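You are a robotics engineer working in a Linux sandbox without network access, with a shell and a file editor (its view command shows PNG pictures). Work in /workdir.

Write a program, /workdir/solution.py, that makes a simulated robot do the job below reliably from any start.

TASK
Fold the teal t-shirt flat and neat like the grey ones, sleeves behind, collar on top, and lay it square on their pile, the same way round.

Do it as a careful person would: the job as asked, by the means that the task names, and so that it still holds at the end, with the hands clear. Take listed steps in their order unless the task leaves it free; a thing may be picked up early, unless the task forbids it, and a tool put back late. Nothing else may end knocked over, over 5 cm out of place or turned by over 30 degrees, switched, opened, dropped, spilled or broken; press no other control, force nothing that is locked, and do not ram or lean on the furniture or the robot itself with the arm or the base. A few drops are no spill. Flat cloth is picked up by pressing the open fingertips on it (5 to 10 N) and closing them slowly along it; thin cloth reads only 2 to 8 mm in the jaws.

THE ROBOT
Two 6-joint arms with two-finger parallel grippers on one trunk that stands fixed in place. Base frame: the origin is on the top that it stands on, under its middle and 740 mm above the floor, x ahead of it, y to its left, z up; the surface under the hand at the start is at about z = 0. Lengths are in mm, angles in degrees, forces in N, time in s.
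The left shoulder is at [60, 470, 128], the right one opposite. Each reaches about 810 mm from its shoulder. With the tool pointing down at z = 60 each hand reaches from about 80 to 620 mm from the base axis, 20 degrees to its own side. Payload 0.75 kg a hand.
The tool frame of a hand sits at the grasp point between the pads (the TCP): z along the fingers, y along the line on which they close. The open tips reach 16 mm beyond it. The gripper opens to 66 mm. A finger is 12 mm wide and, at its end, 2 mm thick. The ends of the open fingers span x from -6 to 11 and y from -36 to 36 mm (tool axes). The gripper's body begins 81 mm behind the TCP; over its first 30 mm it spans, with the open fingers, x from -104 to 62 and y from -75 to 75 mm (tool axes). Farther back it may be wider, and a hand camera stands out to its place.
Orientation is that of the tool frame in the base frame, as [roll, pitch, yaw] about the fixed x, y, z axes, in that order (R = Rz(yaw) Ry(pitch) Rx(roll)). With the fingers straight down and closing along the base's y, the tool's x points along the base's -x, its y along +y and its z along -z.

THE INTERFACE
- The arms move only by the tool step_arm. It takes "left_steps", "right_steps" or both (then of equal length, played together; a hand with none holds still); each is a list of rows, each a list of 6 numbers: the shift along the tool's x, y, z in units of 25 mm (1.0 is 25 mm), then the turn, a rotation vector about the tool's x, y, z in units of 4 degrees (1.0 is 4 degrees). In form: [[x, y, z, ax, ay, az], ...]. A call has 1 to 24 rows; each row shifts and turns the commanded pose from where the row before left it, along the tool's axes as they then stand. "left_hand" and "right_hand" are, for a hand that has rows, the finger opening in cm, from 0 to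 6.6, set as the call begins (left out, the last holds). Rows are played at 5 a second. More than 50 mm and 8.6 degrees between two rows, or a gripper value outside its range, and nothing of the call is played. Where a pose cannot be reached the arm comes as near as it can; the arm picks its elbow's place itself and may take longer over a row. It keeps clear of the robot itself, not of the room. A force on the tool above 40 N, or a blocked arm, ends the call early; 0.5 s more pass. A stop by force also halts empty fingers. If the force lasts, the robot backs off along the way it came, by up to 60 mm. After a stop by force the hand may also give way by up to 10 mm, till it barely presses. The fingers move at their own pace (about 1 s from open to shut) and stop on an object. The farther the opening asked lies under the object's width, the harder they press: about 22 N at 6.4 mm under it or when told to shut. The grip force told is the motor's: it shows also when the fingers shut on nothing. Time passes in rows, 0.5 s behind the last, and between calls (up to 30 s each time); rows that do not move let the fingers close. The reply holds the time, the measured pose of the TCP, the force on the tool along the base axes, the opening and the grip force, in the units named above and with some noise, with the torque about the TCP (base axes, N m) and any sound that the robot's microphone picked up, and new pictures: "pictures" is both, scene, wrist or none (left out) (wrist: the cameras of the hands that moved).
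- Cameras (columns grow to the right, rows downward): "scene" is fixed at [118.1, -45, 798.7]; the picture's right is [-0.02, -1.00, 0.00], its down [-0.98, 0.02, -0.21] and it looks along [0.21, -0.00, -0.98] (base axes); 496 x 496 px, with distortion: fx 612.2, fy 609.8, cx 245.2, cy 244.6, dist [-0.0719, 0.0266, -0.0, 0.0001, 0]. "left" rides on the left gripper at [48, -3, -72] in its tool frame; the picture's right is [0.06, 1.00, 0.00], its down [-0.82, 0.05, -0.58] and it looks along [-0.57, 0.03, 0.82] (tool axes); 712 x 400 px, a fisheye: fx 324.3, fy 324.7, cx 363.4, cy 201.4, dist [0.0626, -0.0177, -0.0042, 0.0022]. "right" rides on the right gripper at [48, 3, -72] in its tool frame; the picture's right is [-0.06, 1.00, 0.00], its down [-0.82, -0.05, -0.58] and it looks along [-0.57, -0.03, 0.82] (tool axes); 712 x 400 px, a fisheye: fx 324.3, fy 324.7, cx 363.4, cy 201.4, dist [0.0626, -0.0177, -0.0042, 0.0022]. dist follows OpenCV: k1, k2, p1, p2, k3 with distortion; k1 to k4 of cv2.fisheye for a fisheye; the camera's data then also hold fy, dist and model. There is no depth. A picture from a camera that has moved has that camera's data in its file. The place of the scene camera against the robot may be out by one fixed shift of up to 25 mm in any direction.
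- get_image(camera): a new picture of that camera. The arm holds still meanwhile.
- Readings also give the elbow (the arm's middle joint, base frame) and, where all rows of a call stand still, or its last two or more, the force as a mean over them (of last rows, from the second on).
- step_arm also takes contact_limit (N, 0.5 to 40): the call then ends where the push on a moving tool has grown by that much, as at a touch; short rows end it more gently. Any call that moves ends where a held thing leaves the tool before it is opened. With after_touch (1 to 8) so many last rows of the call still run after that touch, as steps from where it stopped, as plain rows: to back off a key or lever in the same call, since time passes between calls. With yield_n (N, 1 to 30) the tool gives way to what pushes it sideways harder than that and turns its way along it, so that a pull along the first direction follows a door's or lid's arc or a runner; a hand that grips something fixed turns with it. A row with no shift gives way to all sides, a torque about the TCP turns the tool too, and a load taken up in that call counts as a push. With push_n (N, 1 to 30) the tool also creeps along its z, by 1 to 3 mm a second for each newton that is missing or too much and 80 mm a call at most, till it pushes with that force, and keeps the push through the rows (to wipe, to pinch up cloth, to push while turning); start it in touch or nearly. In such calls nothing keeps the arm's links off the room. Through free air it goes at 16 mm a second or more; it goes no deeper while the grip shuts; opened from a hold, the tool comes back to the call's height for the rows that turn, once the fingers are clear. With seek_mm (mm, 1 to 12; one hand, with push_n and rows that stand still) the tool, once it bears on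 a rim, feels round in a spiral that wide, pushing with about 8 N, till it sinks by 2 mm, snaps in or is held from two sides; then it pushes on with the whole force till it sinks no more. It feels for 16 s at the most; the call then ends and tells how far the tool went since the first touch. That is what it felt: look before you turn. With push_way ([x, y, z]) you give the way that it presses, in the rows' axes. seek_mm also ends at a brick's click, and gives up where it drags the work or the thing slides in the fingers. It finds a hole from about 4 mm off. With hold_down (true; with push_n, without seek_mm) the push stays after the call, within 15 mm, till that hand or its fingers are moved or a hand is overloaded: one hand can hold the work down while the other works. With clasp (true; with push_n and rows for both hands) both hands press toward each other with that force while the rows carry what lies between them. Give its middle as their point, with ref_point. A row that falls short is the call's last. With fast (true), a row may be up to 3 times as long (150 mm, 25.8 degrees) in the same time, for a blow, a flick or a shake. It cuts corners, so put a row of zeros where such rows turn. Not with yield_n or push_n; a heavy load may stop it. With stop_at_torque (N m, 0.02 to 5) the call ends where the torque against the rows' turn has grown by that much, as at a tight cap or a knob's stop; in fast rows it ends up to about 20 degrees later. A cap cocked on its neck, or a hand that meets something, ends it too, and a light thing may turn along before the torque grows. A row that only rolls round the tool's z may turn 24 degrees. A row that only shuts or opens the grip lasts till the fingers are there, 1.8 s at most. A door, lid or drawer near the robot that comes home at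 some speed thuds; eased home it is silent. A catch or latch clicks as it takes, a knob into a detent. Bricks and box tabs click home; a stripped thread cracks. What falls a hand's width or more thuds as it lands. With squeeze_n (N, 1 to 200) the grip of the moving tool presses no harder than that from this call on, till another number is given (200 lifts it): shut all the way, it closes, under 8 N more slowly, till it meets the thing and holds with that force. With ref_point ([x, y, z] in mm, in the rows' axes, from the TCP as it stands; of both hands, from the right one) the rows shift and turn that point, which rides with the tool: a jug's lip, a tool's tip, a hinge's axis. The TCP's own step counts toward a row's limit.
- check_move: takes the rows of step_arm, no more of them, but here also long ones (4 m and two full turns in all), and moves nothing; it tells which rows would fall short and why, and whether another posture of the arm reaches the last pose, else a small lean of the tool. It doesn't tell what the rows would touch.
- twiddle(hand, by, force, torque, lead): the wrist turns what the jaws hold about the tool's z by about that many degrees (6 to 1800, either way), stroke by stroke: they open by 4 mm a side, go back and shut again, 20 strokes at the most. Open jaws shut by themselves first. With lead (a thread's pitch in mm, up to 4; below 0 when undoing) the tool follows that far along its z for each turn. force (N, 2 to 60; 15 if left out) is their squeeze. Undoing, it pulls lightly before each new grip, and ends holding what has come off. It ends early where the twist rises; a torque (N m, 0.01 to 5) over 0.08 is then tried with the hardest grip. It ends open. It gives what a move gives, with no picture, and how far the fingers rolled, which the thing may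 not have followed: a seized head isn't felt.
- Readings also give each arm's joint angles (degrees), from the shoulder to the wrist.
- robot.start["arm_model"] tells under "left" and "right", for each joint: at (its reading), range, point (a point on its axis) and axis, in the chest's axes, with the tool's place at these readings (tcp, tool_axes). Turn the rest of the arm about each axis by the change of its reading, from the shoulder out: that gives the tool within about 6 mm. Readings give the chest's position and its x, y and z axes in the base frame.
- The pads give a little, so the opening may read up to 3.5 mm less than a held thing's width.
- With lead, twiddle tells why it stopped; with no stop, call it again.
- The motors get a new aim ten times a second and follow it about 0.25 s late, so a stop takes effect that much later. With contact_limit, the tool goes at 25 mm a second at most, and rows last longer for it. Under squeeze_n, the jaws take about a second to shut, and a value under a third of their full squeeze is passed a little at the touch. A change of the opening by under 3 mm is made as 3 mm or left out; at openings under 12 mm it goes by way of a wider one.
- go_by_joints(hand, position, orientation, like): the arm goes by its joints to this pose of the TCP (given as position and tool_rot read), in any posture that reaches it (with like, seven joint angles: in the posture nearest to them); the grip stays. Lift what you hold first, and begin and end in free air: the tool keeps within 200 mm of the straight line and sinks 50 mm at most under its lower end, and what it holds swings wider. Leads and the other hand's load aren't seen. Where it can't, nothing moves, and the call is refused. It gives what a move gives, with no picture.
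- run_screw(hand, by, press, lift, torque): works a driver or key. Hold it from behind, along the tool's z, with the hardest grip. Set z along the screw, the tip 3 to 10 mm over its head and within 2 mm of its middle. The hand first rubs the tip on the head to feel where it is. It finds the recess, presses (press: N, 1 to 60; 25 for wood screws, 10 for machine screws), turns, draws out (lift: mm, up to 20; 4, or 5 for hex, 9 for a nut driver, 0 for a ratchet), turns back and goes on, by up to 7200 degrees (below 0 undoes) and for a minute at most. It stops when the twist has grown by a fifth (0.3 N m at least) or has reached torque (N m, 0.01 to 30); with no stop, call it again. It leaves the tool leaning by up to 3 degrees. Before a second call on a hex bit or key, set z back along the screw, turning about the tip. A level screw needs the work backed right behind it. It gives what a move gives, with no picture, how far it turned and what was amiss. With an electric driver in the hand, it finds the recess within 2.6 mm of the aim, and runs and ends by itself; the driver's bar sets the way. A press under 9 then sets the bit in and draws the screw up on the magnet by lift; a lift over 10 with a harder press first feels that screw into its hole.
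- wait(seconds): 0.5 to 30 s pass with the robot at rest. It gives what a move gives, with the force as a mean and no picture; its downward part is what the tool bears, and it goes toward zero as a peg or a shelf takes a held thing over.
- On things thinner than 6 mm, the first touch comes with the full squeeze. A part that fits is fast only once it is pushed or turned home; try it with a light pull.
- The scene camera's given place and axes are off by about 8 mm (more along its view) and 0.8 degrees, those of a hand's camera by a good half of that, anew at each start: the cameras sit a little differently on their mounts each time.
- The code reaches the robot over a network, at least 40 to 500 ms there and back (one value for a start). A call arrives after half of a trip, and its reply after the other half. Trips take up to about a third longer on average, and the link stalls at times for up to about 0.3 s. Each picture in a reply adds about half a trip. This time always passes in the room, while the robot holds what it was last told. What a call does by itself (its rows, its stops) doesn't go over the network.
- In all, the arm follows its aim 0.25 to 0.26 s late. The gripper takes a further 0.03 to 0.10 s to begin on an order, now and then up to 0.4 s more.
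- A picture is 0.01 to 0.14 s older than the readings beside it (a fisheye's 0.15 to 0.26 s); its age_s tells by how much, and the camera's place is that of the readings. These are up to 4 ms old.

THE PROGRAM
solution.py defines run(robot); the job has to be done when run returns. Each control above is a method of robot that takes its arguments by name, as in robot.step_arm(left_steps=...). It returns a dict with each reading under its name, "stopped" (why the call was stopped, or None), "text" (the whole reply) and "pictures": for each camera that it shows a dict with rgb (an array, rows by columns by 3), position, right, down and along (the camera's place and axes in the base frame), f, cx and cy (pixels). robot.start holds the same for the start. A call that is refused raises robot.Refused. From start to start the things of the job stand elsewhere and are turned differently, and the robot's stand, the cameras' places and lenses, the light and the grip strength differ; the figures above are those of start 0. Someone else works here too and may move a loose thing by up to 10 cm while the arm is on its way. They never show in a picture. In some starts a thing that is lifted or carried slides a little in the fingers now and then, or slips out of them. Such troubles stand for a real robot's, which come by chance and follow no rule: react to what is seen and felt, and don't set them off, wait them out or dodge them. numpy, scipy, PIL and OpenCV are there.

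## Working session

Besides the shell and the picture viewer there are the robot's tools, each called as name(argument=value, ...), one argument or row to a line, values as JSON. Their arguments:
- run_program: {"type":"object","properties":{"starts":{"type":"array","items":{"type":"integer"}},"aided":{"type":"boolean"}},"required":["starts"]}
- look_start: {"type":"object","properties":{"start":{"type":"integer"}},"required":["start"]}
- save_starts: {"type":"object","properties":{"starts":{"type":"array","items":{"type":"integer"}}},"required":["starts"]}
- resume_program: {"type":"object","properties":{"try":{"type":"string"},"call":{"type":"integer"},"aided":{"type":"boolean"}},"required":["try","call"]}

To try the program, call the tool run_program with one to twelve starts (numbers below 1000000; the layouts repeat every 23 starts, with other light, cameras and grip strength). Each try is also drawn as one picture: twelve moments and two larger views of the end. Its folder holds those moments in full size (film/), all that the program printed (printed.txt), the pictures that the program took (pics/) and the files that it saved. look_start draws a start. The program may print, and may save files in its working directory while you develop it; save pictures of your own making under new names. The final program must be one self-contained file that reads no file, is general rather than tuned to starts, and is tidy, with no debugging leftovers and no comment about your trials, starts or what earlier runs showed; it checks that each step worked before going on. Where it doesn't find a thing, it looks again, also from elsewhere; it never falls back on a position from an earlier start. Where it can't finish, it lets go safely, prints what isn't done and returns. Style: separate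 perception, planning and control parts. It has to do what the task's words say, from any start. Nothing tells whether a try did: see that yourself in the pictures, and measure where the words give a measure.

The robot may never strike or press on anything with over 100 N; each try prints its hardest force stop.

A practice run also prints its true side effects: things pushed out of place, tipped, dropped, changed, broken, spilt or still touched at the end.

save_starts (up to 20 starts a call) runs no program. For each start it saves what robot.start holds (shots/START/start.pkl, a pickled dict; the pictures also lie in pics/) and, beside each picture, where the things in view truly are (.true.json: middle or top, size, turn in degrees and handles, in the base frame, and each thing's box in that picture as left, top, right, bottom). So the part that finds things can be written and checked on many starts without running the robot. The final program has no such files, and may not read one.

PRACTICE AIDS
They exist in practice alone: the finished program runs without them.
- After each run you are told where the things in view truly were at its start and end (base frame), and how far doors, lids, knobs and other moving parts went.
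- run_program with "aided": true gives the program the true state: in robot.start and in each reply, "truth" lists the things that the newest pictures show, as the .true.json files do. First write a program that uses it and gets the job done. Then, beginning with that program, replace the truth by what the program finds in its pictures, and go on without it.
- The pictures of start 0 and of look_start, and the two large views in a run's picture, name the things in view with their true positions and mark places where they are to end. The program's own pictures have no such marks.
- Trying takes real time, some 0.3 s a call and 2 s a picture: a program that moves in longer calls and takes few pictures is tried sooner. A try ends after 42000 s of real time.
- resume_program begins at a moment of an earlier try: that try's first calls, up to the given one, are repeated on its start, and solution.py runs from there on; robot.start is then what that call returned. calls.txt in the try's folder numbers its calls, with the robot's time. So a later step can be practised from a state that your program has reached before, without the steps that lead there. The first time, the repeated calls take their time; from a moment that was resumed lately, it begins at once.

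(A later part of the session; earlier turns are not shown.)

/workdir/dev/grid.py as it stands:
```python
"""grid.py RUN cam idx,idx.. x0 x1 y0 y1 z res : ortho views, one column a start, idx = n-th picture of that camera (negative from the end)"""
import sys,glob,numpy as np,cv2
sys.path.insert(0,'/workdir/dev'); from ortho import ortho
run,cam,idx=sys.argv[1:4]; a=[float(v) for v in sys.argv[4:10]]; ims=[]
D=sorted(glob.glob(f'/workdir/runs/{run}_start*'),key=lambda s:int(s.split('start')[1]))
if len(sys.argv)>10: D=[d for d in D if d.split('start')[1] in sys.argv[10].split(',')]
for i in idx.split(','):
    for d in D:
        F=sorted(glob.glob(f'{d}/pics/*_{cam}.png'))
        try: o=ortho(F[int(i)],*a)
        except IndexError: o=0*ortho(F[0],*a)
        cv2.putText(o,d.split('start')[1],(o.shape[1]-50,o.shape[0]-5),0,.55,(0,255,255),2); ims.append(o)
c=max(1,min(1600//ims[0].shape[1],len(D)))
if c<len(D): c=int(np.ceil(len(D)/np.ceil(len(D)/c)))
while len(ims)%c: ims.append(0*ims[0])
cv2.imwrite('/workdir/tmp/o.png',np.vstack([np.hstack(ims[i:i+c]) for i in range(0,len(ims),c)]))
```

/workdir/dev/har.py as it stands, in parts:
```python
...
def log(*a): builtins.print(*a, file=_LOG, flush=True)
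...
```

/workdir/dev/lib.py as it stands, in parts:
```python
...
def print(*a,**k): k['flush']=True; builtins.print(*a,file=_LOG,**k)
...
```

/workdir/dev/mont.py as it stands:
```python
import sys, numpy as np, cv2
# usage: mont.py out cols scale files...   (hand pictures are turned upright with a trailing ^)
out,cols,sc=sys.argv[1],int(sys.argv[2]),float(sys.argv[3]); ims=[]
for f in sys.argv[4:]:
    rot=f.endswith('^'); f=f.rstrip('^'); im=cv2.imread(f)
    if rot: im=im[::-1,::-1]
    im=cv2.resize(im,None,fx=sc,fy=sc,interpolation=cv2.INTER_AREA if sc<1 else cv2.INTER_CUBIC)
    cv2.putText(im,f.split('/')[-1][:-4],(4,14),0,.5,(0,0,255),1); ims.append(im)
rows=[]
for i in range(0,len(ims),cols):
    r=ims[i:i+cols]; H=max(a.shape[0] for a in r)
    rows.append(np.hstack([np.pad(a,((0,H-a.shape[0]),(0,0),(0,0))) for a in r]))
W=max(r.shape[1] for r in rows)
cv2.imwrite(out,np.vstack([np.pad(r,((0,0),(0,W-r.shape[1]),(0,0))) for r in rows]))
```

View /workdir/tmp/o.png

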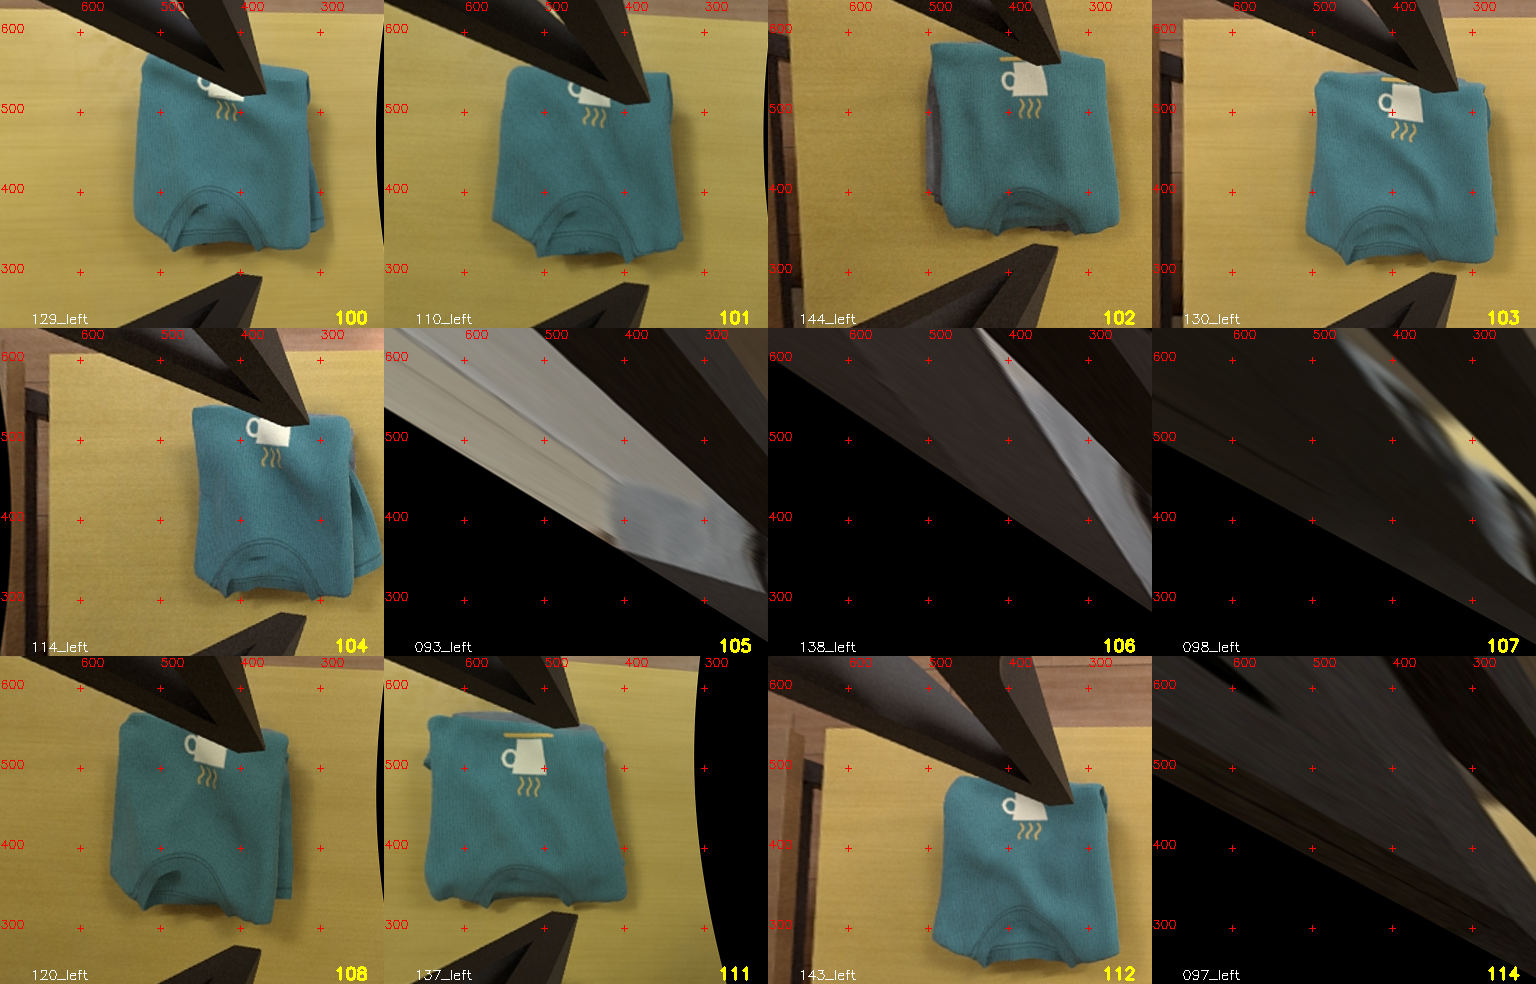

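```bash
cd /workdir; for d in runs/044_*; do echo -n "${d##*start} "; grep TRUTH $d/log.txt | tail -1 | cut -c11-; done; python3 dev/grid.py 044 scene 2,3,4 80 480 -400 200 8 2.3 100,101,102,103,104,105; cp tmp/o.png tmp/o1.png;  python3 dev/grid.py 044 scene 2,3,4 80 480 -400 200 8 2.3 106,107,108,111,112,114; python3 dev/mont.py tmp/o.png 1 1 tmp/o1.png tmp/o.png; python3 - <<'E'
import glob,cv2,numpy as np
ims=[]
for d in sorted(glob.glob('/workdir/runs/044_*')):
    im=cv2.imread(d+'/film.png')[690:880,830:1090][::-1,::-1]; im=cv2.resize(im,None,fx=1.5,fy=1.5); cv2.putText(im,d[-3:],(5,20),0,.7,(0,0,255),2); ims.append(im)
cv2.imwrite('/workdir/tmp/o2.png',np.vstack([np.hstack(ims[i:i+4]) for i in(0,4,8)]))
E
```

```text
100 {'centre': [437, 406, 54], 'corners': [[560, 502, 59], [354, 532, 38], [340, 282, 36], [533, 305, 64]], 'top_z': 83, 'own_corners': [[331, 335, 49], [327, 457, 54], [384, 390, 54], [374, 436, 60]], 'lies_open': 0.29, 'neck': [325, 418, 47]}
101 {'centre': [425, 440, 53], 'corners': [[538, 353, 69], [537, 544, 60], [342, 571, 47], [328, 320, 25]], 'top_z': 79, 'own_corners': [[312, 393, 48], [308, 455, 50], [375, 428, 47], [357, 471, 53]], 'lies_open': 0.28, 'neck': [315, 442, 50]}
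102 {'centre': [446, 389, 52], 'corners': [[546, 293, 47], [557, 500, 72], [331, 492, 48], [337, 270, 40]], 'top_z': 74, 'own_corners': [[402, 340, 63], [351, 451, 50], [409, 349, 57], [385, 409, 55]], 'lies_open': 0.29, 'neck': [326, 381, 29]}
103 {'centre': [430, 397, 53], 'corners': [[547, 496, 62], [340, 534, 44], [317, 287, 47], [531, 299, 49]], 'top_z': 79, 'own_corners': [[348, 364, 46], [357, 421, 57], [381, 385, 59], [365, 417, 62]], 'lies_open': 0.3, 'neck': [311, 419, 42]}
104 {'centre': [433, 347, 57], 'corners': [[540, 448, 70], [333, 460, 43], [343, 220, 31], [526, 264, 52]], 'top_z': 88, 'own_corners': [[325, 276, 47], [348, 356, 59], [394, 303, 50], [392, 367, 56]], 'lies_open': 0.27, 'neck': [317, 365, 45]}
105 {'centre': [424, 396, 54], 'corners': [[537, 503, 59], [334, 528, 46], [312, 285, 69], [528, 304, 53]], 'top_z': 80, 'own_corners': [[355, 337, 60], [361, 457, 55], [370, 387, 47], [355, 420, 59]], 'lies_open': 0.28, 'neck': [312, 404, 39]}
106 {'centre': [454, 363, 56], 'corners': [[556, 466, 70], [360, 476, 57], [353, 246, 64], [544, 268, 55]], 'top_z': 82, 'own_corners': [[401, 321, 62], [378, 428, 58], [421, 332, 55], [386, 384, 48]], 'lies_open': 0.27, 'neck': [339, 361, 49]}
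107 {'centre': [418, 408, 54], 'corners': [[539, 507, 56], [344, 545, 33], [299, 305, 59], [511, 310, 56]], 'top_z': 84, 'own_corners': [[299, 347, 36], [373, 428, 50], [361, 408, 53], [342, 434, 60]], 'lies_open': 0.29, 'neck': [311, 434, 37]}
108 {'centre': [427, 456, 54], 'corners': [[545, 547, 61], [347, 586, 29], [302, 363, 65], [525, 354, 61]], 'top_z': 79, 'own_corners': [[328, 422, 50], [369, 503, 57], [366, 457, 49], [370, 504, 64]], 'lies_open': 0.29, 'neck': [311, 470, 40]}
111 {'centre': [425, 508, 55], 'corners': [[535, 422, 51], [536, 617, 61], [315, 623, 45], [324, 373, 43]], 'top_z': 78, 'own_corners': [[348, 416, 46], [342, 597, 50], [372, 484, 58], [345, 511, 45]], 'lies_open': 0.29, 'neck': [309, 508, 21]}
112 {'centre': [380, 397, 55], 'corners': [[485, 303, 69], [494, 488, 68], [286, 525, 49], [283, 278, 58]], 'top_z': 80, 'own_corners': [[293, 372, 51], [280, 428, 52], [311, 378, 53], [330, 426, 55]], 'lies_open': 0.28, 'neck': [268, 396, 51]}
114 {'centre': [428, 510, 54], 'corners': [[541, 612, 63], [328, 619, 43], [321, 408, 59], [535, 418, 55]], 'top_z': 78, 'own_corners': [[395, 471, 59], [318, 548, 60], [391, 468, 66], [373, 559, 57]], 'lies_open': 0.26, 'neck': [317, 521, 55]}
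```

View /workdir/tmp/o.png

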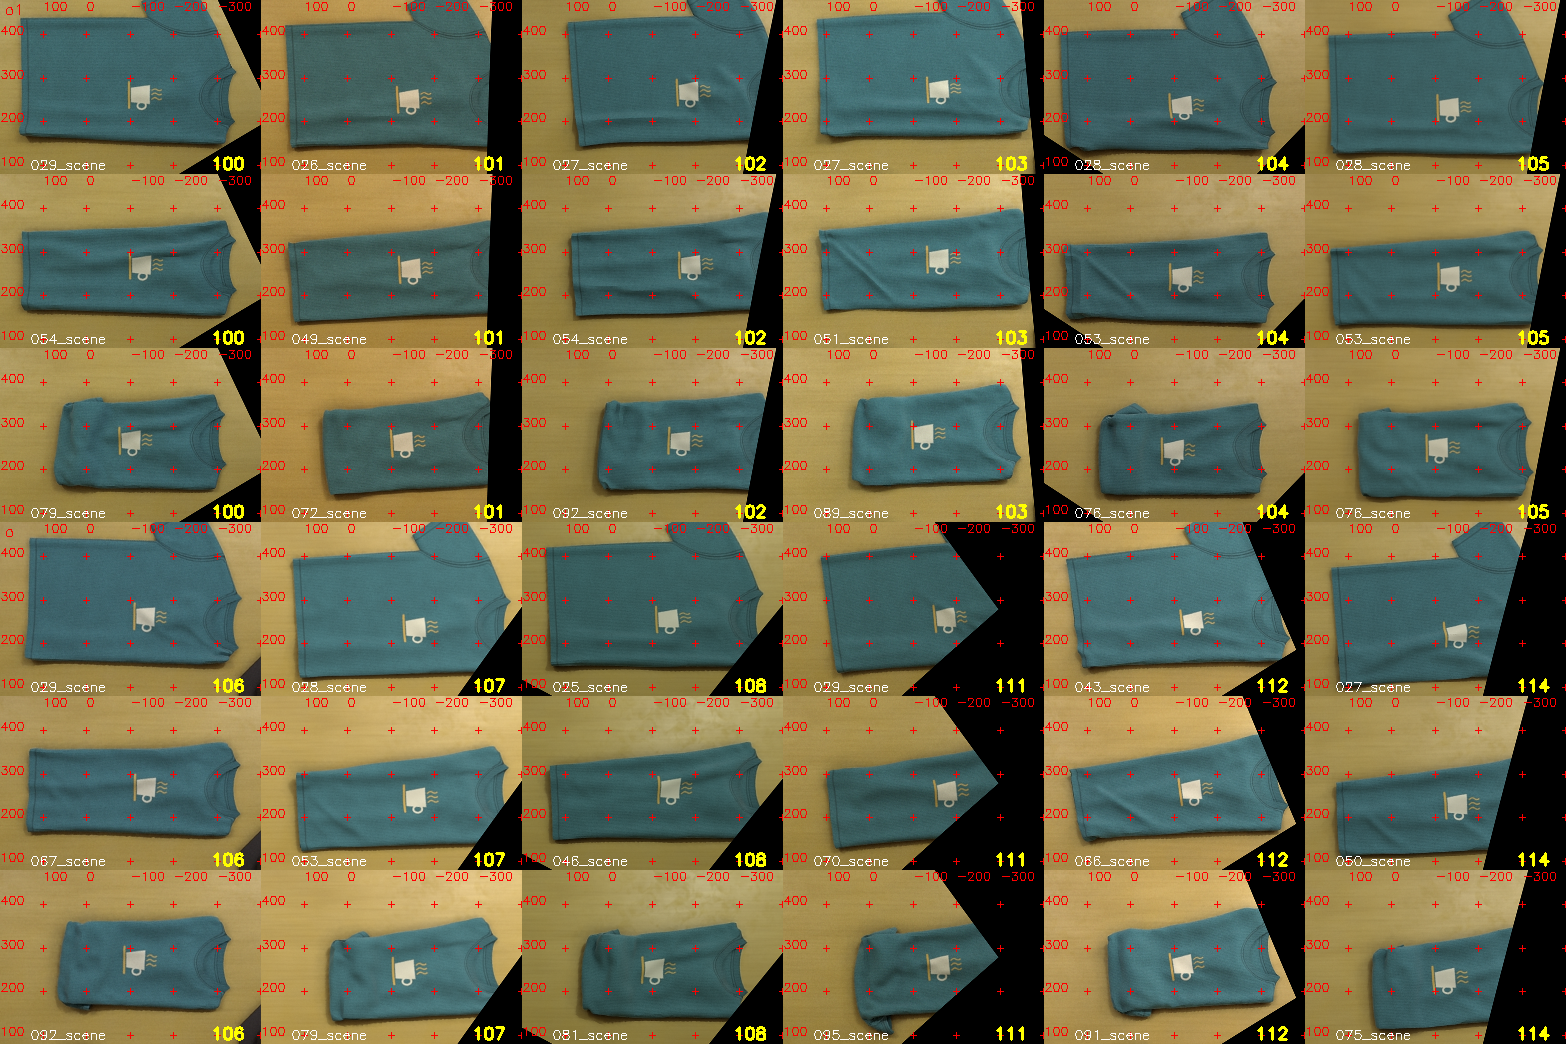

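View /workdir/tmp/o2.png

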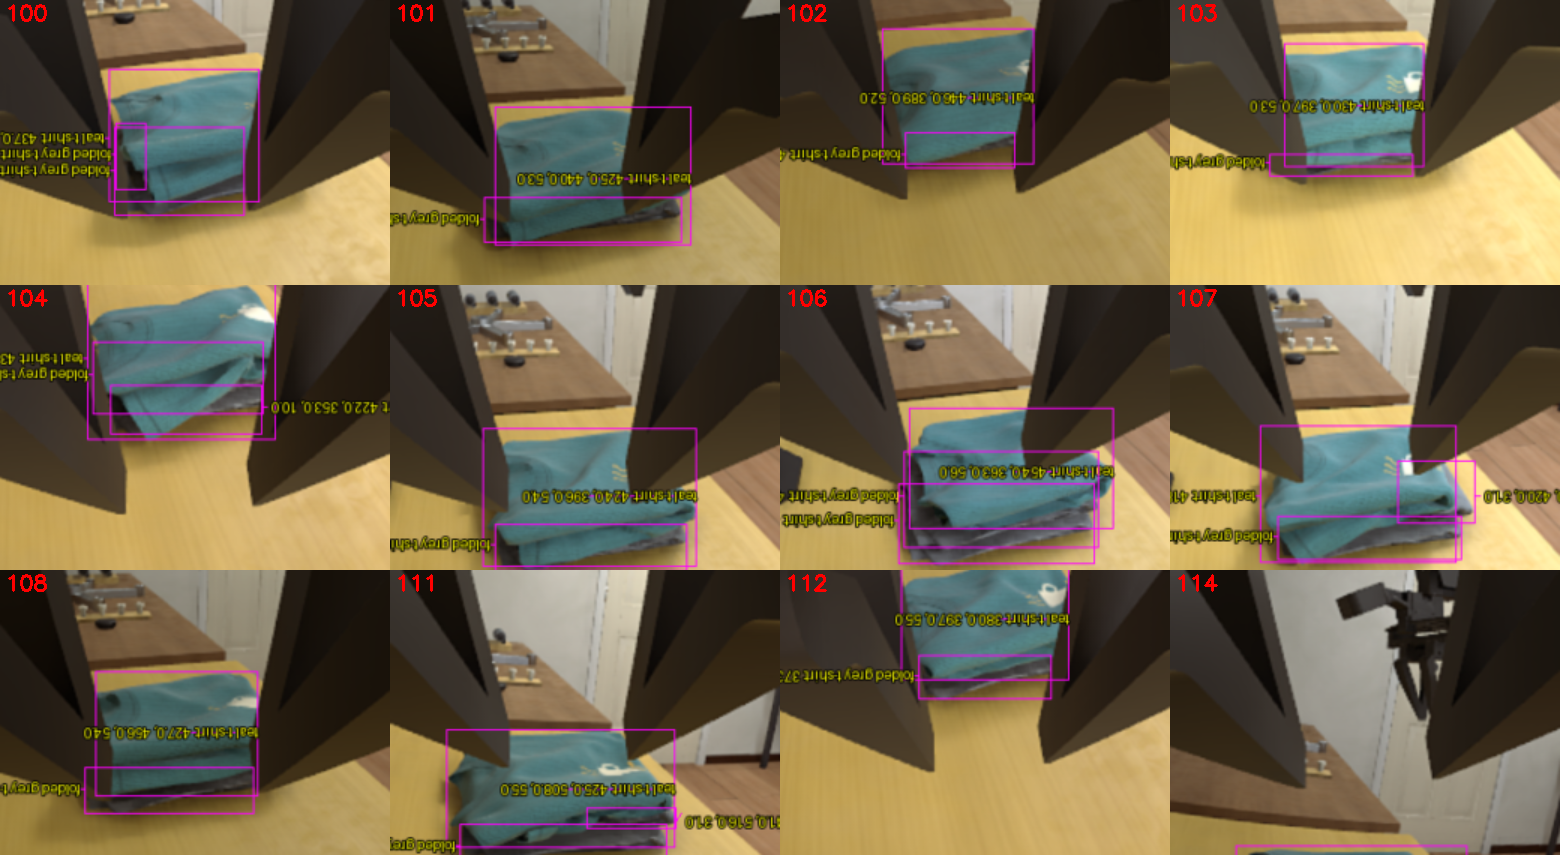

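```bash
cd /workdir; cat > dev/tr.py <<'E'
"""true hem corners and outline corners in the neck's frame after strip, tuck, half, tow"""
import sys,glob,re,numpy as np
for d in sorted(glob.glob(f'/workdir/runs/{sys.argv[1]}_start*'),key=lambda s:int(s.split('start')[1])):
    t=None; S=[]; prev=''; var=''
    for l in open(d+'/log.txt').read().split('\n')+['[0] end']:
        if l.startswith('VARIANT'): var=l[8:]
        if l.startswith('['):
            if re.match(r'\[\d+\] (survey/table_pictures|tow/let_go)',prev) : S.append(t)
            prev=l
        if 'TRUTH' in l: t=eval(l.split('TRUTH')[1])
    S[-1]=t; print(d.split('start')[1],var)
    for k,t in enumerate(S[-5:]):
        n=np.array(t['neck']); f=(lambda p:(p[0]-n[0],p[1]-n[1])) if k==4 else (lambda p:(p[1]-n[1],n[0]-p[0]))
        C=sorted(map(f,t['corners'])); C=sorted(C[:2],key=lambda p:-p[1])+sorted(C[2:],key=lambda p:-p[1])
        if k: print('   ',' '.join('%4d,%4d'%p for p in C),' w=%d/%d'%(C[0][1]-C[1][1],C[2][1]-C[3][1]),' hemR %4d,%4d hemL %4d,%4d slv %4d,%4d %4d,%4d'%tuple(v for p in t['own_corners'] for v in f(p)),'z',t['top_z'],'neck',t['neck'][:2])
E
python3 dev/tr.py 044; grep -v "FIT.*600, 600, 600\]" runs/044_start100/log.txt | tail -75 | cut -c1-260 | sed "s/'own_corners'/own/; s/'lies_open'/lo/" | grep -v GREY | tail -32
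```

```text
100 
       9, 112   14,-100  471, 109  475, -69  w=212/178  hemR  467,  -2 hemL  471,  41 slv   88, -35   75,  44 z 24 neck [259, -340]
       8, 112   15,-100  371, 104  354, -71  w=212/175  hemR  292, -51 hemL  328,  39 slv   87, -34   74,  45 z 37 neck [259, -316]
      36, 128   -3,-110  214,  80  212,-104  w=238/184  hemR   32, -60 hemL   72,  36 slv   55, -22   55,  29 z 61 neck [245, 22]
      29, 114   15,-136  235,  84  208,-113  w=250/197  hemR    6, -83 hemL    2,  39 slv   59, -28   49,  18 z 83 neck [325, 418]
101 
       4, 113   17, -95  463, 140  478, -36  w=208/176  hemR  467,  37 hemL  468,  73 slv   98, -20   72,  51 z 23 neck [283, -347]
       2, 113   19, -95  365, 142  376, -46  w=208/188  hemR  293,  22 hemL  282,  70 slv   98, -18   71,  52 z 34 neck [288, -330]
       7, 134   17,-100  196, 128  228, -65  w=234/193  hemR   29,  -8 hemL   20,  57 slv   67,   0   56,  59 z 60 neck [276, 4]
      27, 129   13,-122  222, 102  223, -89  w=251/191  hemR   -3, -49 hemL   -7,  13 slv   60, -14   42,  29 z 79 neck [315, 442]
102 
       6, 109   26,-108  466, 125  473, -62  w=217/187  hemR  470,  20 hemL  467,  67 slv  115, -19   72,  27 z 24 neck [274, -369]
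      15, 108   17,-110  380, 106  371, -91  w=218/197  hemR  294, -17 hemL  307,  64 slv  108, -34   73,  21 z 33 neck [256, -347]
      15, 112    4,-109  226, 102  211,-107  w=221/209  hemR   95, -28 hemL   62,  83 slv   84, -36   70,  27 z 68 neck [268, -2]
       5, 111   11,-111  231, 119  220, -88  w=222/207  hemR   76, -41 hemL   25,  70 slv   83, -32   59,  28 z 74 neck [326, 381]
103 
       8, 104   19,-111  468, 115  474, -66  w=215/181  hemR  467,  19 hemL  471,  54 slv  101, -32   76,  37 z 25 neck [264, -352]
       8, 103   19,-111  367, 104  351, -75  w=214/179  hemR  277,  -9 hemL  266,  69 slv   97, -36   76,  35 z 35 neck [261, -318]
      14, 132   21,-120  208, 110  233, -87  w=252/197  hemR   58, -17 hemL   50,  58 slv   66,  -4   57,  32 z 58 neck [263, 21]
      29, 115    6,-132  236,  77  220,-120  w=247/197  hemR   37, -55 hemL   46,   2 slv   70, -34   54,  -2 z 79 neck [311, 419]
104 
      10, 101    6,-103  463,  85  469, -83  w=204/168  hemR  463,  12 hemL  452,  21 slv   87, -63   74,   8 z 25 neck [249, -332]
       7, 100   10,-103  369,  96  359, -78  w=203/174  hemR  275, -80 hemL  288,  31 slv   88, -59   73,  10 z 39 neck [257, -314]
      14, 102    1,-103  213,  83  224, -96  w=205/179  hemR   31, -68 hemL   71,  20 slv   83, -57   73,  10 z 59 neck [253, 17]
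      16,  95   26,-145  223,  83  209,-101  w=240/184  hemR    8, -89 hemL   31,  -9 slv   77, -62   75,   2 z 88 neck [317, 365]
105 
      10, 112   20,-103  467, 119  479, -55  w=215/174  hemR  469,  34 hemL  468,  53 slv   95, -19   73,  50 z 23 neck [263, -351]
      11, 111   19,-103  377, 112  388, -72  w=214/184  hemR  285, -16 hemL  301,  63 slv   95, -20   73,  50 z 33 neck [267, -324]
      16, 140   17,-107  227, 110  229, -75  w=247/185  hemR   68, -26 hemL   47,  75 slv   56,   7   58,  54 z 56 neck [280, 9]
      22, 124    0,-119  225,  99  216,-100  w=243/199  hemR   43, -67 hemL   49,  53 slv   58, -17   43,  16 z 80 neck [312, 404]
106 
      15, 106   15,-106  477,  99  468, -91  w=212/190  hemR  468, -17 hemL  478,  35 slv  100, -41   77,  37 z 26 neck [248, -355]
      15, 105   12,-106  380,  85  353, -94  w=211/179  hemR  273, -18 hemL  297,  66 slv   97, -41   77,  35 z 37 neck [249, -331]
      23, 120    3,-107  203,  92  186,-111  w=227/203  hemR   75, -24 hemL   60,  75 slv   80, -26   61,  35 z 75 neck [266, 26]
      21, 115   14,-115  217, 105  205, -93  w=230/198  hemR   62, -40 hemL   39,  67 slv   82, -29   47,  23 z 82 neck [339, 361]
107 
       5, 111   22,-107  465, 131  473, -46  w=218/177  hemR  462,  40 hemL  468,  64 slv   96, -30   65,  45 z 28 neck [265, -351]
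       4, 111   23,-107  368, 128  363, -54  w=218/182  hemR  255, -21 hemL  291,  63 slv   95, -29   64,  47 z 38 neck [272, -327]
      22, 140   14,-110  221, 104  220, -85  w=250/189  hemR   27, -42 hemL   93,  50 slv   48,   7   54,  47 z 57 neck [252, 8]
      33, 111  -12,-129  228,  73  200,-124  w=240/197  hemR  -12, -87 hemL   62,  -6 slv   50, -26   31,   0 z 84 neck [311, 434]
108 
       8, 118   16, -97  468, 124  476, -42  w=215/166  hemR  463,  38 hemL  463,  68 slv   93, -19   67,  34 z 26 neck [270, -343]
      10, 116   14, -98  365,  96  349, -67  w=214/163  hemR  272, -14 hemL  279,  64 slv   92, -23   67,  30 z 44 neck [254, -307]
      24, 140   11,-100  215, 110  238, -73  w=240/183  hemR   56,  -8 hemL   73,  67 slv   51,  10   60,  63 z 56 neck [259, 22]
      36, 116   -9,-107  234,  77  214,-116  w=223/193  hemR   17, -48 hemL   58,  33 slv   55, -13   59,  34 z 79 neck [311, 470]
111 
      -2, 108   27,-108  454, 145  470, -28  w=216/173  hemR  460,  -2 hemL  455,  81 slv   93, -24   66,  47 z 28 neck [273, -354]
       0, 106   25,-108  364, 151  383, -45  w=214/196  hemR  291, -51 hemL  312, 171 slv   92, -26   67,  46 z 40 neck [270, -339]
       7, 125   28,-119  235, 113  237, -73  w=244/186  hemR   67, -61 hemL   68, 129 slv   70,  -5   60,  33 z 57 neck [252, -6]
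       6, 115   15,-135  227, 109  226, -86  w=250/195  hemR   39, -92 hemL   33,  89 slv   63, -24   36,   3 z 78 neck [309, 508]
112 
      -5, 112   24, -98  445, 139  480, -22  w=210/161  hemR  464,  54 hemL  449,  67 slv   75, -34   67,  44 z 24 neck [272, -339]
      -9, 111   25, -98  358, 128  370, -36  w=209/164  hemR  269,  17 hemL  267,  85 slv   75, -33   66,  44 z 37 neck [275, -318]
     -16, 136   41,-103  195, 149  215, -49  w=239/198  hemR   47,  15 hemL   27,  80 slv   38,   3   51,  59 z 56 neck [271, 23]
      18, 129   15,-118  226,  92  217, -93  w=247/185  hemR   25, -24 hemL   12,  32 slv   43, -18   62,  30 z 80 neck [268, 396]
114 
       5, 102   14,-109  467, 117  476, -53  w=211/170  hemR  456,  20 hemL  474,  53 slv   93, -56   61,  51 z 22 neck [261, -341]
       2, 102   18,-109  361, 115  362, -53  w=211/168  hemR  280,  -8 hemL  273,  61 slv   95, -52   60,  54 z 37 neck [268, -315]
      -2, 110   16,-108  199, 104  225, -78  w=218/182  hemR   86, -22 hemL   15,  43 slv   77, -39   45,  50 z 61 neck [251, 25]
      11,  98    4,-113  224,  91  218,-103  w=211/194  hemR   78, -50 hemL    1,  27 slv   74, -53   56,  38 z 78 neck [317, 521]
    TRUTH {'centre': [245, -112, 11], 'corners': [[358, -280, 18], [329, 38, 15], [153, 50, 17], [146, -290, 10]], 'top_z': 39, own: [[310, -25, 2], [220, 10, 2], [293, -212, 1], [213, -225, 5]], lo: 0.39, 'neck': [260, -297, 2]}
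[86] take_hold/rise 2 t=175.7 rt=1831 | l [156 -95  35] F=[ 0 -4  0] gap=25.7 gf=0.2
[87] home_in/look 3 t=177.1 rt=1859 | l [157 -95  40] F=[ 0 -2 -1] gap=65.6 gf=0.0
[88] look/picture get_image t=None rt=1865
    FIT 36 Shirt xy=[ 252. -327.] yaw=91.1 sizes=[118, 99, 106, 80, 381] spill=148 lack=0 area=13455 mis=0.011
    NEAR left tip at uv=[234.  90.] expected [235.  91.]
[89] take_hold/pinch 3 t=178.9 rt=1894 | l [155 -97  25] F=[0 5 0] gap=51.7 gf=0.0
[90] pinch/settle 1 t=179.9 rt=1912 | l [ 155 -100   12] F=[-1  8 -1] gap=51.7 gf=0.0
[91] take_hold/pinch 5 t=181.6 rt=1949 | l [ 157 -105    6] F=[-1 -2 13] gap=51.2 gf=0.2
    TRUTH {'centre': [245, -113, 11], 'corners': [[359, -280, 18], [328, 38, 17], [152, 48, 19], [146, -291, 10]], 'top_z': 39, own: [[310, -25, 2], [220, 10, 3], [293, -212, 1], [213, -225, 5]], lo: 0.39, 'neck': [260, -297, 2]}
[92] take_hold/pinch 6 t=188.4 rt=2109 | l [ 158 -106    6] F=[-1  0 10] gap=7.1 gf=11.6
    TRUTH {'centre': [240, -113, 11], 'corners': [[349, -283, 18], [325, 33, 10], [139, 26, 21], [136, -276, 11]], 'top_z': 39, own: [[310, -24, 2], [211, 0, 3], [288, -211, 1], [208, -218, 5]], lo: 0.38, 'neck': [248, -292, 2]}
[93] make/take_hold 2 t=189.7 rt=2136 | l [157 -90  32] F=[ 2 -9 -1] gap=6.5 gf=10.3 | r [ 318 -104   36] F=[ 0 -1 -2] gap=3.6 gf=30.2
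    TRUTH {'centre': [238, -108, 13], 'corners': [[327, 33, 7], [141, 33, 17], [127, -266, 12], [338, -283, 18]], 'top_z': 57, own: [[310, -24, 2], [212, 2, 2], [282, -208, 1], [202, -210, 5]], lo: 0.37, 'neck': [238, -287, 2]}
[94] make 19 t=194.4 rt=2219 | l [173 219  44] F=[ 0 -1  2] gap=6.3 gf=9.3 | r [333 211  30] F=[-3 -8  2] gap=3.6 gf=29.7
    TRUTH {'centre': [250, 144, 19], 'corners': [[348, 234, 12], [165, 237, 54], [118, 58, 4], [356, 22, 25]], 'top_z': 62, own: [[305, 56, 9], [209, 95, 2], [267, 77, 11], [217, 78, 14]], lo: 0.27, 'neck': [246, 22, 2]}
[95] tow/let_go 1 t=195.8 rt=2240 | r [333 212  30] F=[-4 -9  0] gap=26.4 gf=0.0
    TRUTH {'centre': [250, 143, 18], 'corners': [[349, 234, 12], [165, 236, 53], [117, 58, 3], [355, 19, 20]], 'top_z': 61, own: [[305, 54, 7], [209, 94, 2], [267, 77, 11], [216, 77, 13]], lo: 0.27, 'neck': [245, 22, 2]}
[96] tow 13 t=199.1 rt=2284 | r [313  26 242] F=[ 0 -1 -3] gap=26.5 gf=0.1
    TRUTH {'centre': [250, 143, 18], 'corners': [[349, 237, 24], [165, 236, 53], [117, 58, 4], [355, 19, 20]], 'top_z': 61, own: [[305, 55, 7], [209, 94, 2], [267, 77, 11], [217, 77, 13]], lo: 0.27, 'neck': [245, 22, 2]}
[97] tow 24 t=204.8 rt=2405 | l [519 484  72] F=[-7  0  0] gap=4.8 gf=29.7
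    TRUTH {'centre': [423, 396, 55], 'corners': [[520, 297, 62], [520, 500, 82], [340, 526, 38], [313, 293, 57]], 'top_z': 95, own: [[319, 323, 45], [311, 443, 52], [370, 378, 55], [359, 424, 60]], lo: 0.28, 'neck': [312, 405, 45]}
[98] tow 1 t=205.8 rt=2427 | l [536 492  65] F=[-7 -1  0] gap=4.8 gf=29.3
    TRUTH {'centre': [437, 406, 55], 'corners': [[537, 508, 75], [353, 532, 41], [339, 282, 35], [532, 305, 65]], 'top_z': 88, own: [[331, 335, 49], [326, 456, 54], [384, 390, 54], [374, 435, 60]], lo: 0.28, 'neck': [324, 418, 48]}
[99] tow/let_go 1 t=207.3 rt=2460 | l [537 494  65] F=[-7 -2  0] gap=25.8 gf=0.0
    TRUTH {'centre': [437, 406, 54], 'corners': [[553, 500, 73], [354, 533, 39], [340, 282, 35], [533, 305, 64]], 'top_z': 83, own: [[331, 335, 49], [327, 457, 54], [384, 390, 54], [374, 436, 60]], lo: 0.29, 'neck': [325, 418, 47]}
[100] tow 3 t=208.7 rt=2483 | l [549 495 125] F=[8 0 2] gap=25.8 gf=0.0
    TRUTH {'centre': [437, 406, 54], 'corners': [[560, 502, 59], [354, 532, 38], [340, 282, 36], [533, 305, 64]], 'top_z': 83, own: [[331, 335, 49], [327, 457, 54], [384, 390, 54], [374, 436, 60]], lo: 0.29, 'neck': [325, 418, 47]}
[101] inspect/look 24 t=214.3 rt=2493 | l [415 356 302] F=[4 0 3] gap=65.8 gf=0.0
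[102] inspect/look 1 t=215.3 rt=2495 | l [415 356 302] F=[ 4 -1  3] gap=65.8 gf=0.0
[103] look/picture get_image t=None rt=2496
    FIT 37 Shirt xy=[342. 415.] yaw=-1.2 sizes=[120, 105, 114, 60, 215] spill=20 lack=0 area=38673 mis=0.001
```

```bash
cd /workdir; for d in runs/044_*; do echo "${d##*start} $(grep 'FIT.*Pile' $d/log.txt | sed 's/.*xy=//; s/ sizes.*mis=/ m/' | tr '\n' ' ') $(grep 'tow/let_go' $d/log.txt | tail -1 | cut -d'|' -f2) $(grep -m2 GREY $d/log.txt | tail -1)"; done; grep -v "FIT\|GREY\|TRUTH" runs/044_start106/log.txt | sed -n 24,48p | cut -c1-200; grep -h "NEAR" runs/044_start10[345]/log.txt | cut -c10-; python3 dev/mont.py tmp/o.png 8 .97 runs/044_start10[34]/*close_look.jpg
```

```text
100 [450. 423.] yaw=1.6 m0.014 [443. 408.] yaw=1.7 m0.000 [422. 403.] yaw=1.5 m0.055   l [537 494  65] F=[-7 -2  0] gap=25.8 gf=0.0     GREY [430.0, 408.0, 31.0] 91.0
101 [454. 458.] yaw=-2.5 m0.003 [437. 444.] yaw=-1.3 m0.000 [418. 453.] yaw=-1.5 m0.011   l [533 538  68] F=[-7 -1  0] gap=26.1 gf=0.0     GREY [430.0, 458.0, 31.0] 91.0
102 [461. 402.] yaw=0.9 m0.013 [469. 399.] yaw=1.4 m0.007 [447. 396.] yaw=1.0 m0.000 [425. 399.] yaw=0.3 m0.008   l [539 487  71] F=[-8  0 -2] gap=26.4 gf=0.1     GREY [430.0, 408.0, 31.0] 91.0
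103 [440. 396.] yaw=0.5 m0.010 [448. 395.] yaw=1.0 m0.007 [447. 400.] yaw=2.1 m0.000 [425. 398.] yaw=1.5 m0.013   l [535 490  68] F=[-7  0  0] gap=26.4 gf=0.1     GREY [430.0, 408.0, 31.0] 91.0
104 [433. 360.] yaw=1.1 m0.005 [437. 361.] yaw=1.6 m0.004 [447. 343.] yaw=1.8 m0.000 [427. 339.] yaw=2.3 m0.009   l [532 431  66] F=[-4  0  0] gap=25.4 gf=0.1     GREY [430.0, 358.0, 31.0] 91.0
105 [429. 403.] yaw=2.5 m0.007 [445. 410.] yaw=3.2 m0.000 [428. 399.] yaw=3.1 m0.005   l [538 492  67] F=[ 0 -1  1] gap=25.9 gf=0.0     GREY [430.0, 408.0, 31.0] 91.0
106 [445. 381.] yaw=2.1 m0.008 [454. 376.] yaw=2.8 m0.006 [446. 366.] yaw=0.8 m0.000 [426. 360.] yaw=1.3 m0.011   l [537 450  67] F=[-7 -1 -1] gap=25.6 gf=0.1     GREY [430.0, 358.0, 31.0] 91.0
107 [429. 437.] yaw=4.6 m0.003 [444. 412.] yaw=4.3 m0.000 [427. 394.] yaw=4.4 m0.145   l [533 489  66] F=[-6  0  0] gap=26.1 gf=0.1     GREY [430.0, 408.0, 31.0] 91.0
108 [454. 450.] yaw=-1.8 m0.009 [438. 445.] yaw=-1.4 m0.000 [418. 453.] yaw=-1.8 m0.001   l [538 537  63] F=[-7 -1 -1] gap=25.9 gf=0.1     GREY [430.0, 458.0, 31.0] 91.0
111 [464. 524.] yaw=-2.6 m0.002 [462. 530.] yaw=-0.7 m0.007 [435. 507.] yaw=0.3 m0.001 [420. 510.] yaw=-0.4 m0.014   l [534 598  68] F=[-8 -2 -1] gap=25.5 gf=0.0     GREY [430.0, 508.0, 31.0] 91.0
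112 [374. 386.] yaw=-0.3 m0.003 [384. 388.] yaw=-0.1 m0.007 [395. 388.] yaw=1.1 m0.058 [374. 388.] yaw=1.2 m0.011   l [486 477  71] F=[-5 -1  0] gap=26.4 gf=0.0     GREY [380.0, 408.0, 31.0] 91.0
114 [431. 523.] yaw=2.8 m0.007 [435. 524.] yaw=3.9 m0.006 [441. 509.] yaw=3.7 m0.000 [424. 497.] yaw=3.7 m0.011   l [531 591  70] F=[-7 -1 -1] gap=26.2 gf=0.1     GREY [430.0, 508.0, 31.0] 91.0
[20] fold_sides_and_hem 2 t=48.5 rt=671 | l [146 109  57] F=[ 0  0 -2] gap=25.9 gf=0.1 | r [ 149 -326   61] F=[ 0  1 -3] gap=25.9 gf=0.0
[21] survey/table_pictures 9 t=51.3 rt=673 | l [254 404 207] F=[-2  0 -2] gap=25.9 gf=0.0 | r [ 218 -471  304] F=[ 0  1 -2] gap=25.9 gf=0.2
[22] table_pictures/picture get_image t=None rt=675
[23] by_its_print/look 12 t=58.5 rt=686 | r [ 266 -142   64] F=[-2 -4  1] gap=65.8 gf=0.1
[24] look/picture get_image t=None rt=688
    NEAR right tip at uv=[217. -16.] expected [195.  -7.]
[25] by_its_print/look 3 t=60.7 rt=691 | r [ 258 -160   60] F=[3 4 0] gap=65.8 gf=0.1
[26] look/picture get_image t=None rt=692
    NEAR right tip at uv=[198.  -8.] expected [199.  -7.]
[27] take_hold/rise 2 t=62.7 rt=693 | r [ 259 -164  103] F=[ 0  0 -2] gap=65.8 gf=0.1
[28] make/take_hold 12 t=66.2 rt=697 | l [328 103 106] F=[-2  4 -1] gap=66.0 gf=0.0 | r [ 345 -331  102] F=[4 1 0] gap=65.8 gf=0.0
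[29] home_in/look 4 t=68.0 rt=699 | l [330 102  57] F=[1 0 1] gap=66.0 gf=0.1 | r [ 346 -331   59] F=[1 1 2] gap=65.8 gf=0.1
[30] look/picture get_image t=None rt=700
[31] look/picture get_image t=None rt=702
    NEAR left tip at uv=[462. -70.] expected [463. -70.]
    NEAR right tip at uv=[  32. -105.] expected [  31. -103.]
[32] take_hold/pinch 3 t=70.9 rt=705 | l [329 103  25] F=[ 1 -1  1] gap=40.0 gf=0.0 | r [ 344 -332   25] F=[1 0 2] gap=39.9 gf=0.0
[33] pinch/settle 2 t=72.2 rt=708 | l [332 104   7] F=[-2  2  0] gap=40.0 gf=0.0 | r [ 346 -331    9] F=[1 1 2] gap=39.9 gf=0.1
[34] take_hold/pinch 5 t=74.2 rt=736 | l [335  99   1] F=[-1  2 10] gap=39.6 gf=0.0 | r [ 349 -330    1] F=[-3  0 17] gap=39.8 gf=0.0
[35] take_hold/pinch 6 t=81.1 rt=873 | l [340 100   0] F=[ 2 -1 11] gap=1.6 gf=1.9 | r [ 348 -329    1] F=[-1  0 16] gap=4.0 gf=10.8
[36] make/take_hold 3 t=83.3 rt=910 | l [307 103  44] F=[ 1 -1 -2] gap=0.0 gf=25.6 | r [ 319 -335   49] F=[ 1  1 -3] gap=4.0 gf=10.7
[37] make/take_hold 3 t=84.8 rt=938 | l [327 103  16] F=[-2  4  0] gap=0.0 gf=25.7 | r [ 338 -336   15] F=[-4 -1  0] gap=4.0 gf=10.2
[38] take_hold/let_go 1 t=86.3 rt=962 | l [328 102  16] F=[-4  3  0] gap=25.9 gf=0.0
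[39] take_hold/rise 2 t=87.7 rt=980 | l [327 104  38] F=[ 0  0 -2] gap=25.9 gf=0.1
[40] home_in/look 3 t=89.3 rt=1006 | l [328 104  42] F=[ 0  0 -2] gap=66.0 gf=0.0
right tip at uv=[232. -17.] expected [213.  -7.]
right tip at uv=[213.  -4.] expected [213.  -4.]
left tip at uv=[459.  99.] expected [457.  97.]
right tip at uv=[ 30. 101.] expected [ 31. 100.]
right tip at uv=[186. -28.] expected [200. -10.]
right tip at uv=[200. -10.] expected [199. -10.]
left tip at uv=[476. -75.] expected [469. -75.]
right tip at uv=[  19. -110.] expected [  32. -105.]
right tip at uv=[186. -31.] expected [200.  -8.]
right tip at uv=[203.  -8.] expected [203.  -9.]
left tip at uv=[393.  84.] expected [388.  90.]
right tip at uv=[380. -65.] expected [380. -64.]
left tip at uv=[396.  93.] expected [393.  94.]
left tip at uv=[-90.  87.] expected [-93.  91.]
left tip at uv=[130.  93.] expected [110.  90.]
right tip at uv=[187. -31.] expected [199.  -9.]
right tip at uv=[201. -10.] expected [201. -10.]
left tip at uv=[236.  88.] expected [234.  96.]
right tip at uv=[227. -77.] expected [226. -75.]
right tip at uv=[209.  18.] expected [211.  -4.]
right tip at uv=[212.  -2.] expected [211.  -1.]
left tip at uv=[459.  97.] expected [458.  97.]
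right tip at uv=[ 27. 101.] expected [ 31. 101.]
right tip at uv=[215.  -4.] expected [198.  -9.]
right tip at uv=[201. -10.] expected [201.  -9.]
left tip at uv=[475. -75.] expected [470. -76.]
right tip at uv=[  33. -107.] expected [  32. -106.]
right tip at uv=[208.  -9.] expected [198.  -7.]
left tip at uv=[389.  86.] expected [389.  77.]
right tip at uv=[384. -60.] expected [381. -62.]
left tip at uv=[-105.  109.] expected [-97.  90.]
left tip at uv=[128.  94.] expected [107.  91.]
right tip at uv=[213. -11.] expected [199. -10.]
left tip at uv=[228.  97.] expected [233.  90.]
right tip at uv=[229. -73.] expected [227. -71.]
right tip at uv=[199.   3.] expected [212.  -7.]
right tip at uv=[214.  -4.] expected [213.  -4.]
left tip at uv=[452.  95.] expected [457.  96.]
right tip at uv=[34. 98.] expected [32. 99.]
right tip at uv=[203.   4.] expected [195.  -9.]
right tip at uv=[197.  -8.] expected [196.  -7.]
left tip at uv=[466. -75.] expected [468. -75.]
right tip at uv=[  40. -101.] expected [  32. -104.]
right tip at uv=[200.   6.] expected [194.  -5.]
left tip at uv=[386.  81.] expected [387.  84.]
right tip at uv=[379. -61.] expected [379. -59.]
left tip at uv=[-109.   84.] expected [-94.  88.]
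left tip at uv=[127.  98.] expected [109.  88.]
right tip at uv=[207.   1.] expected [198.  -9.]
left tip at uv=[232.  98.] expected [233.  99.]
right tip at uv=[229. -73.] expected [229. -71.]
```

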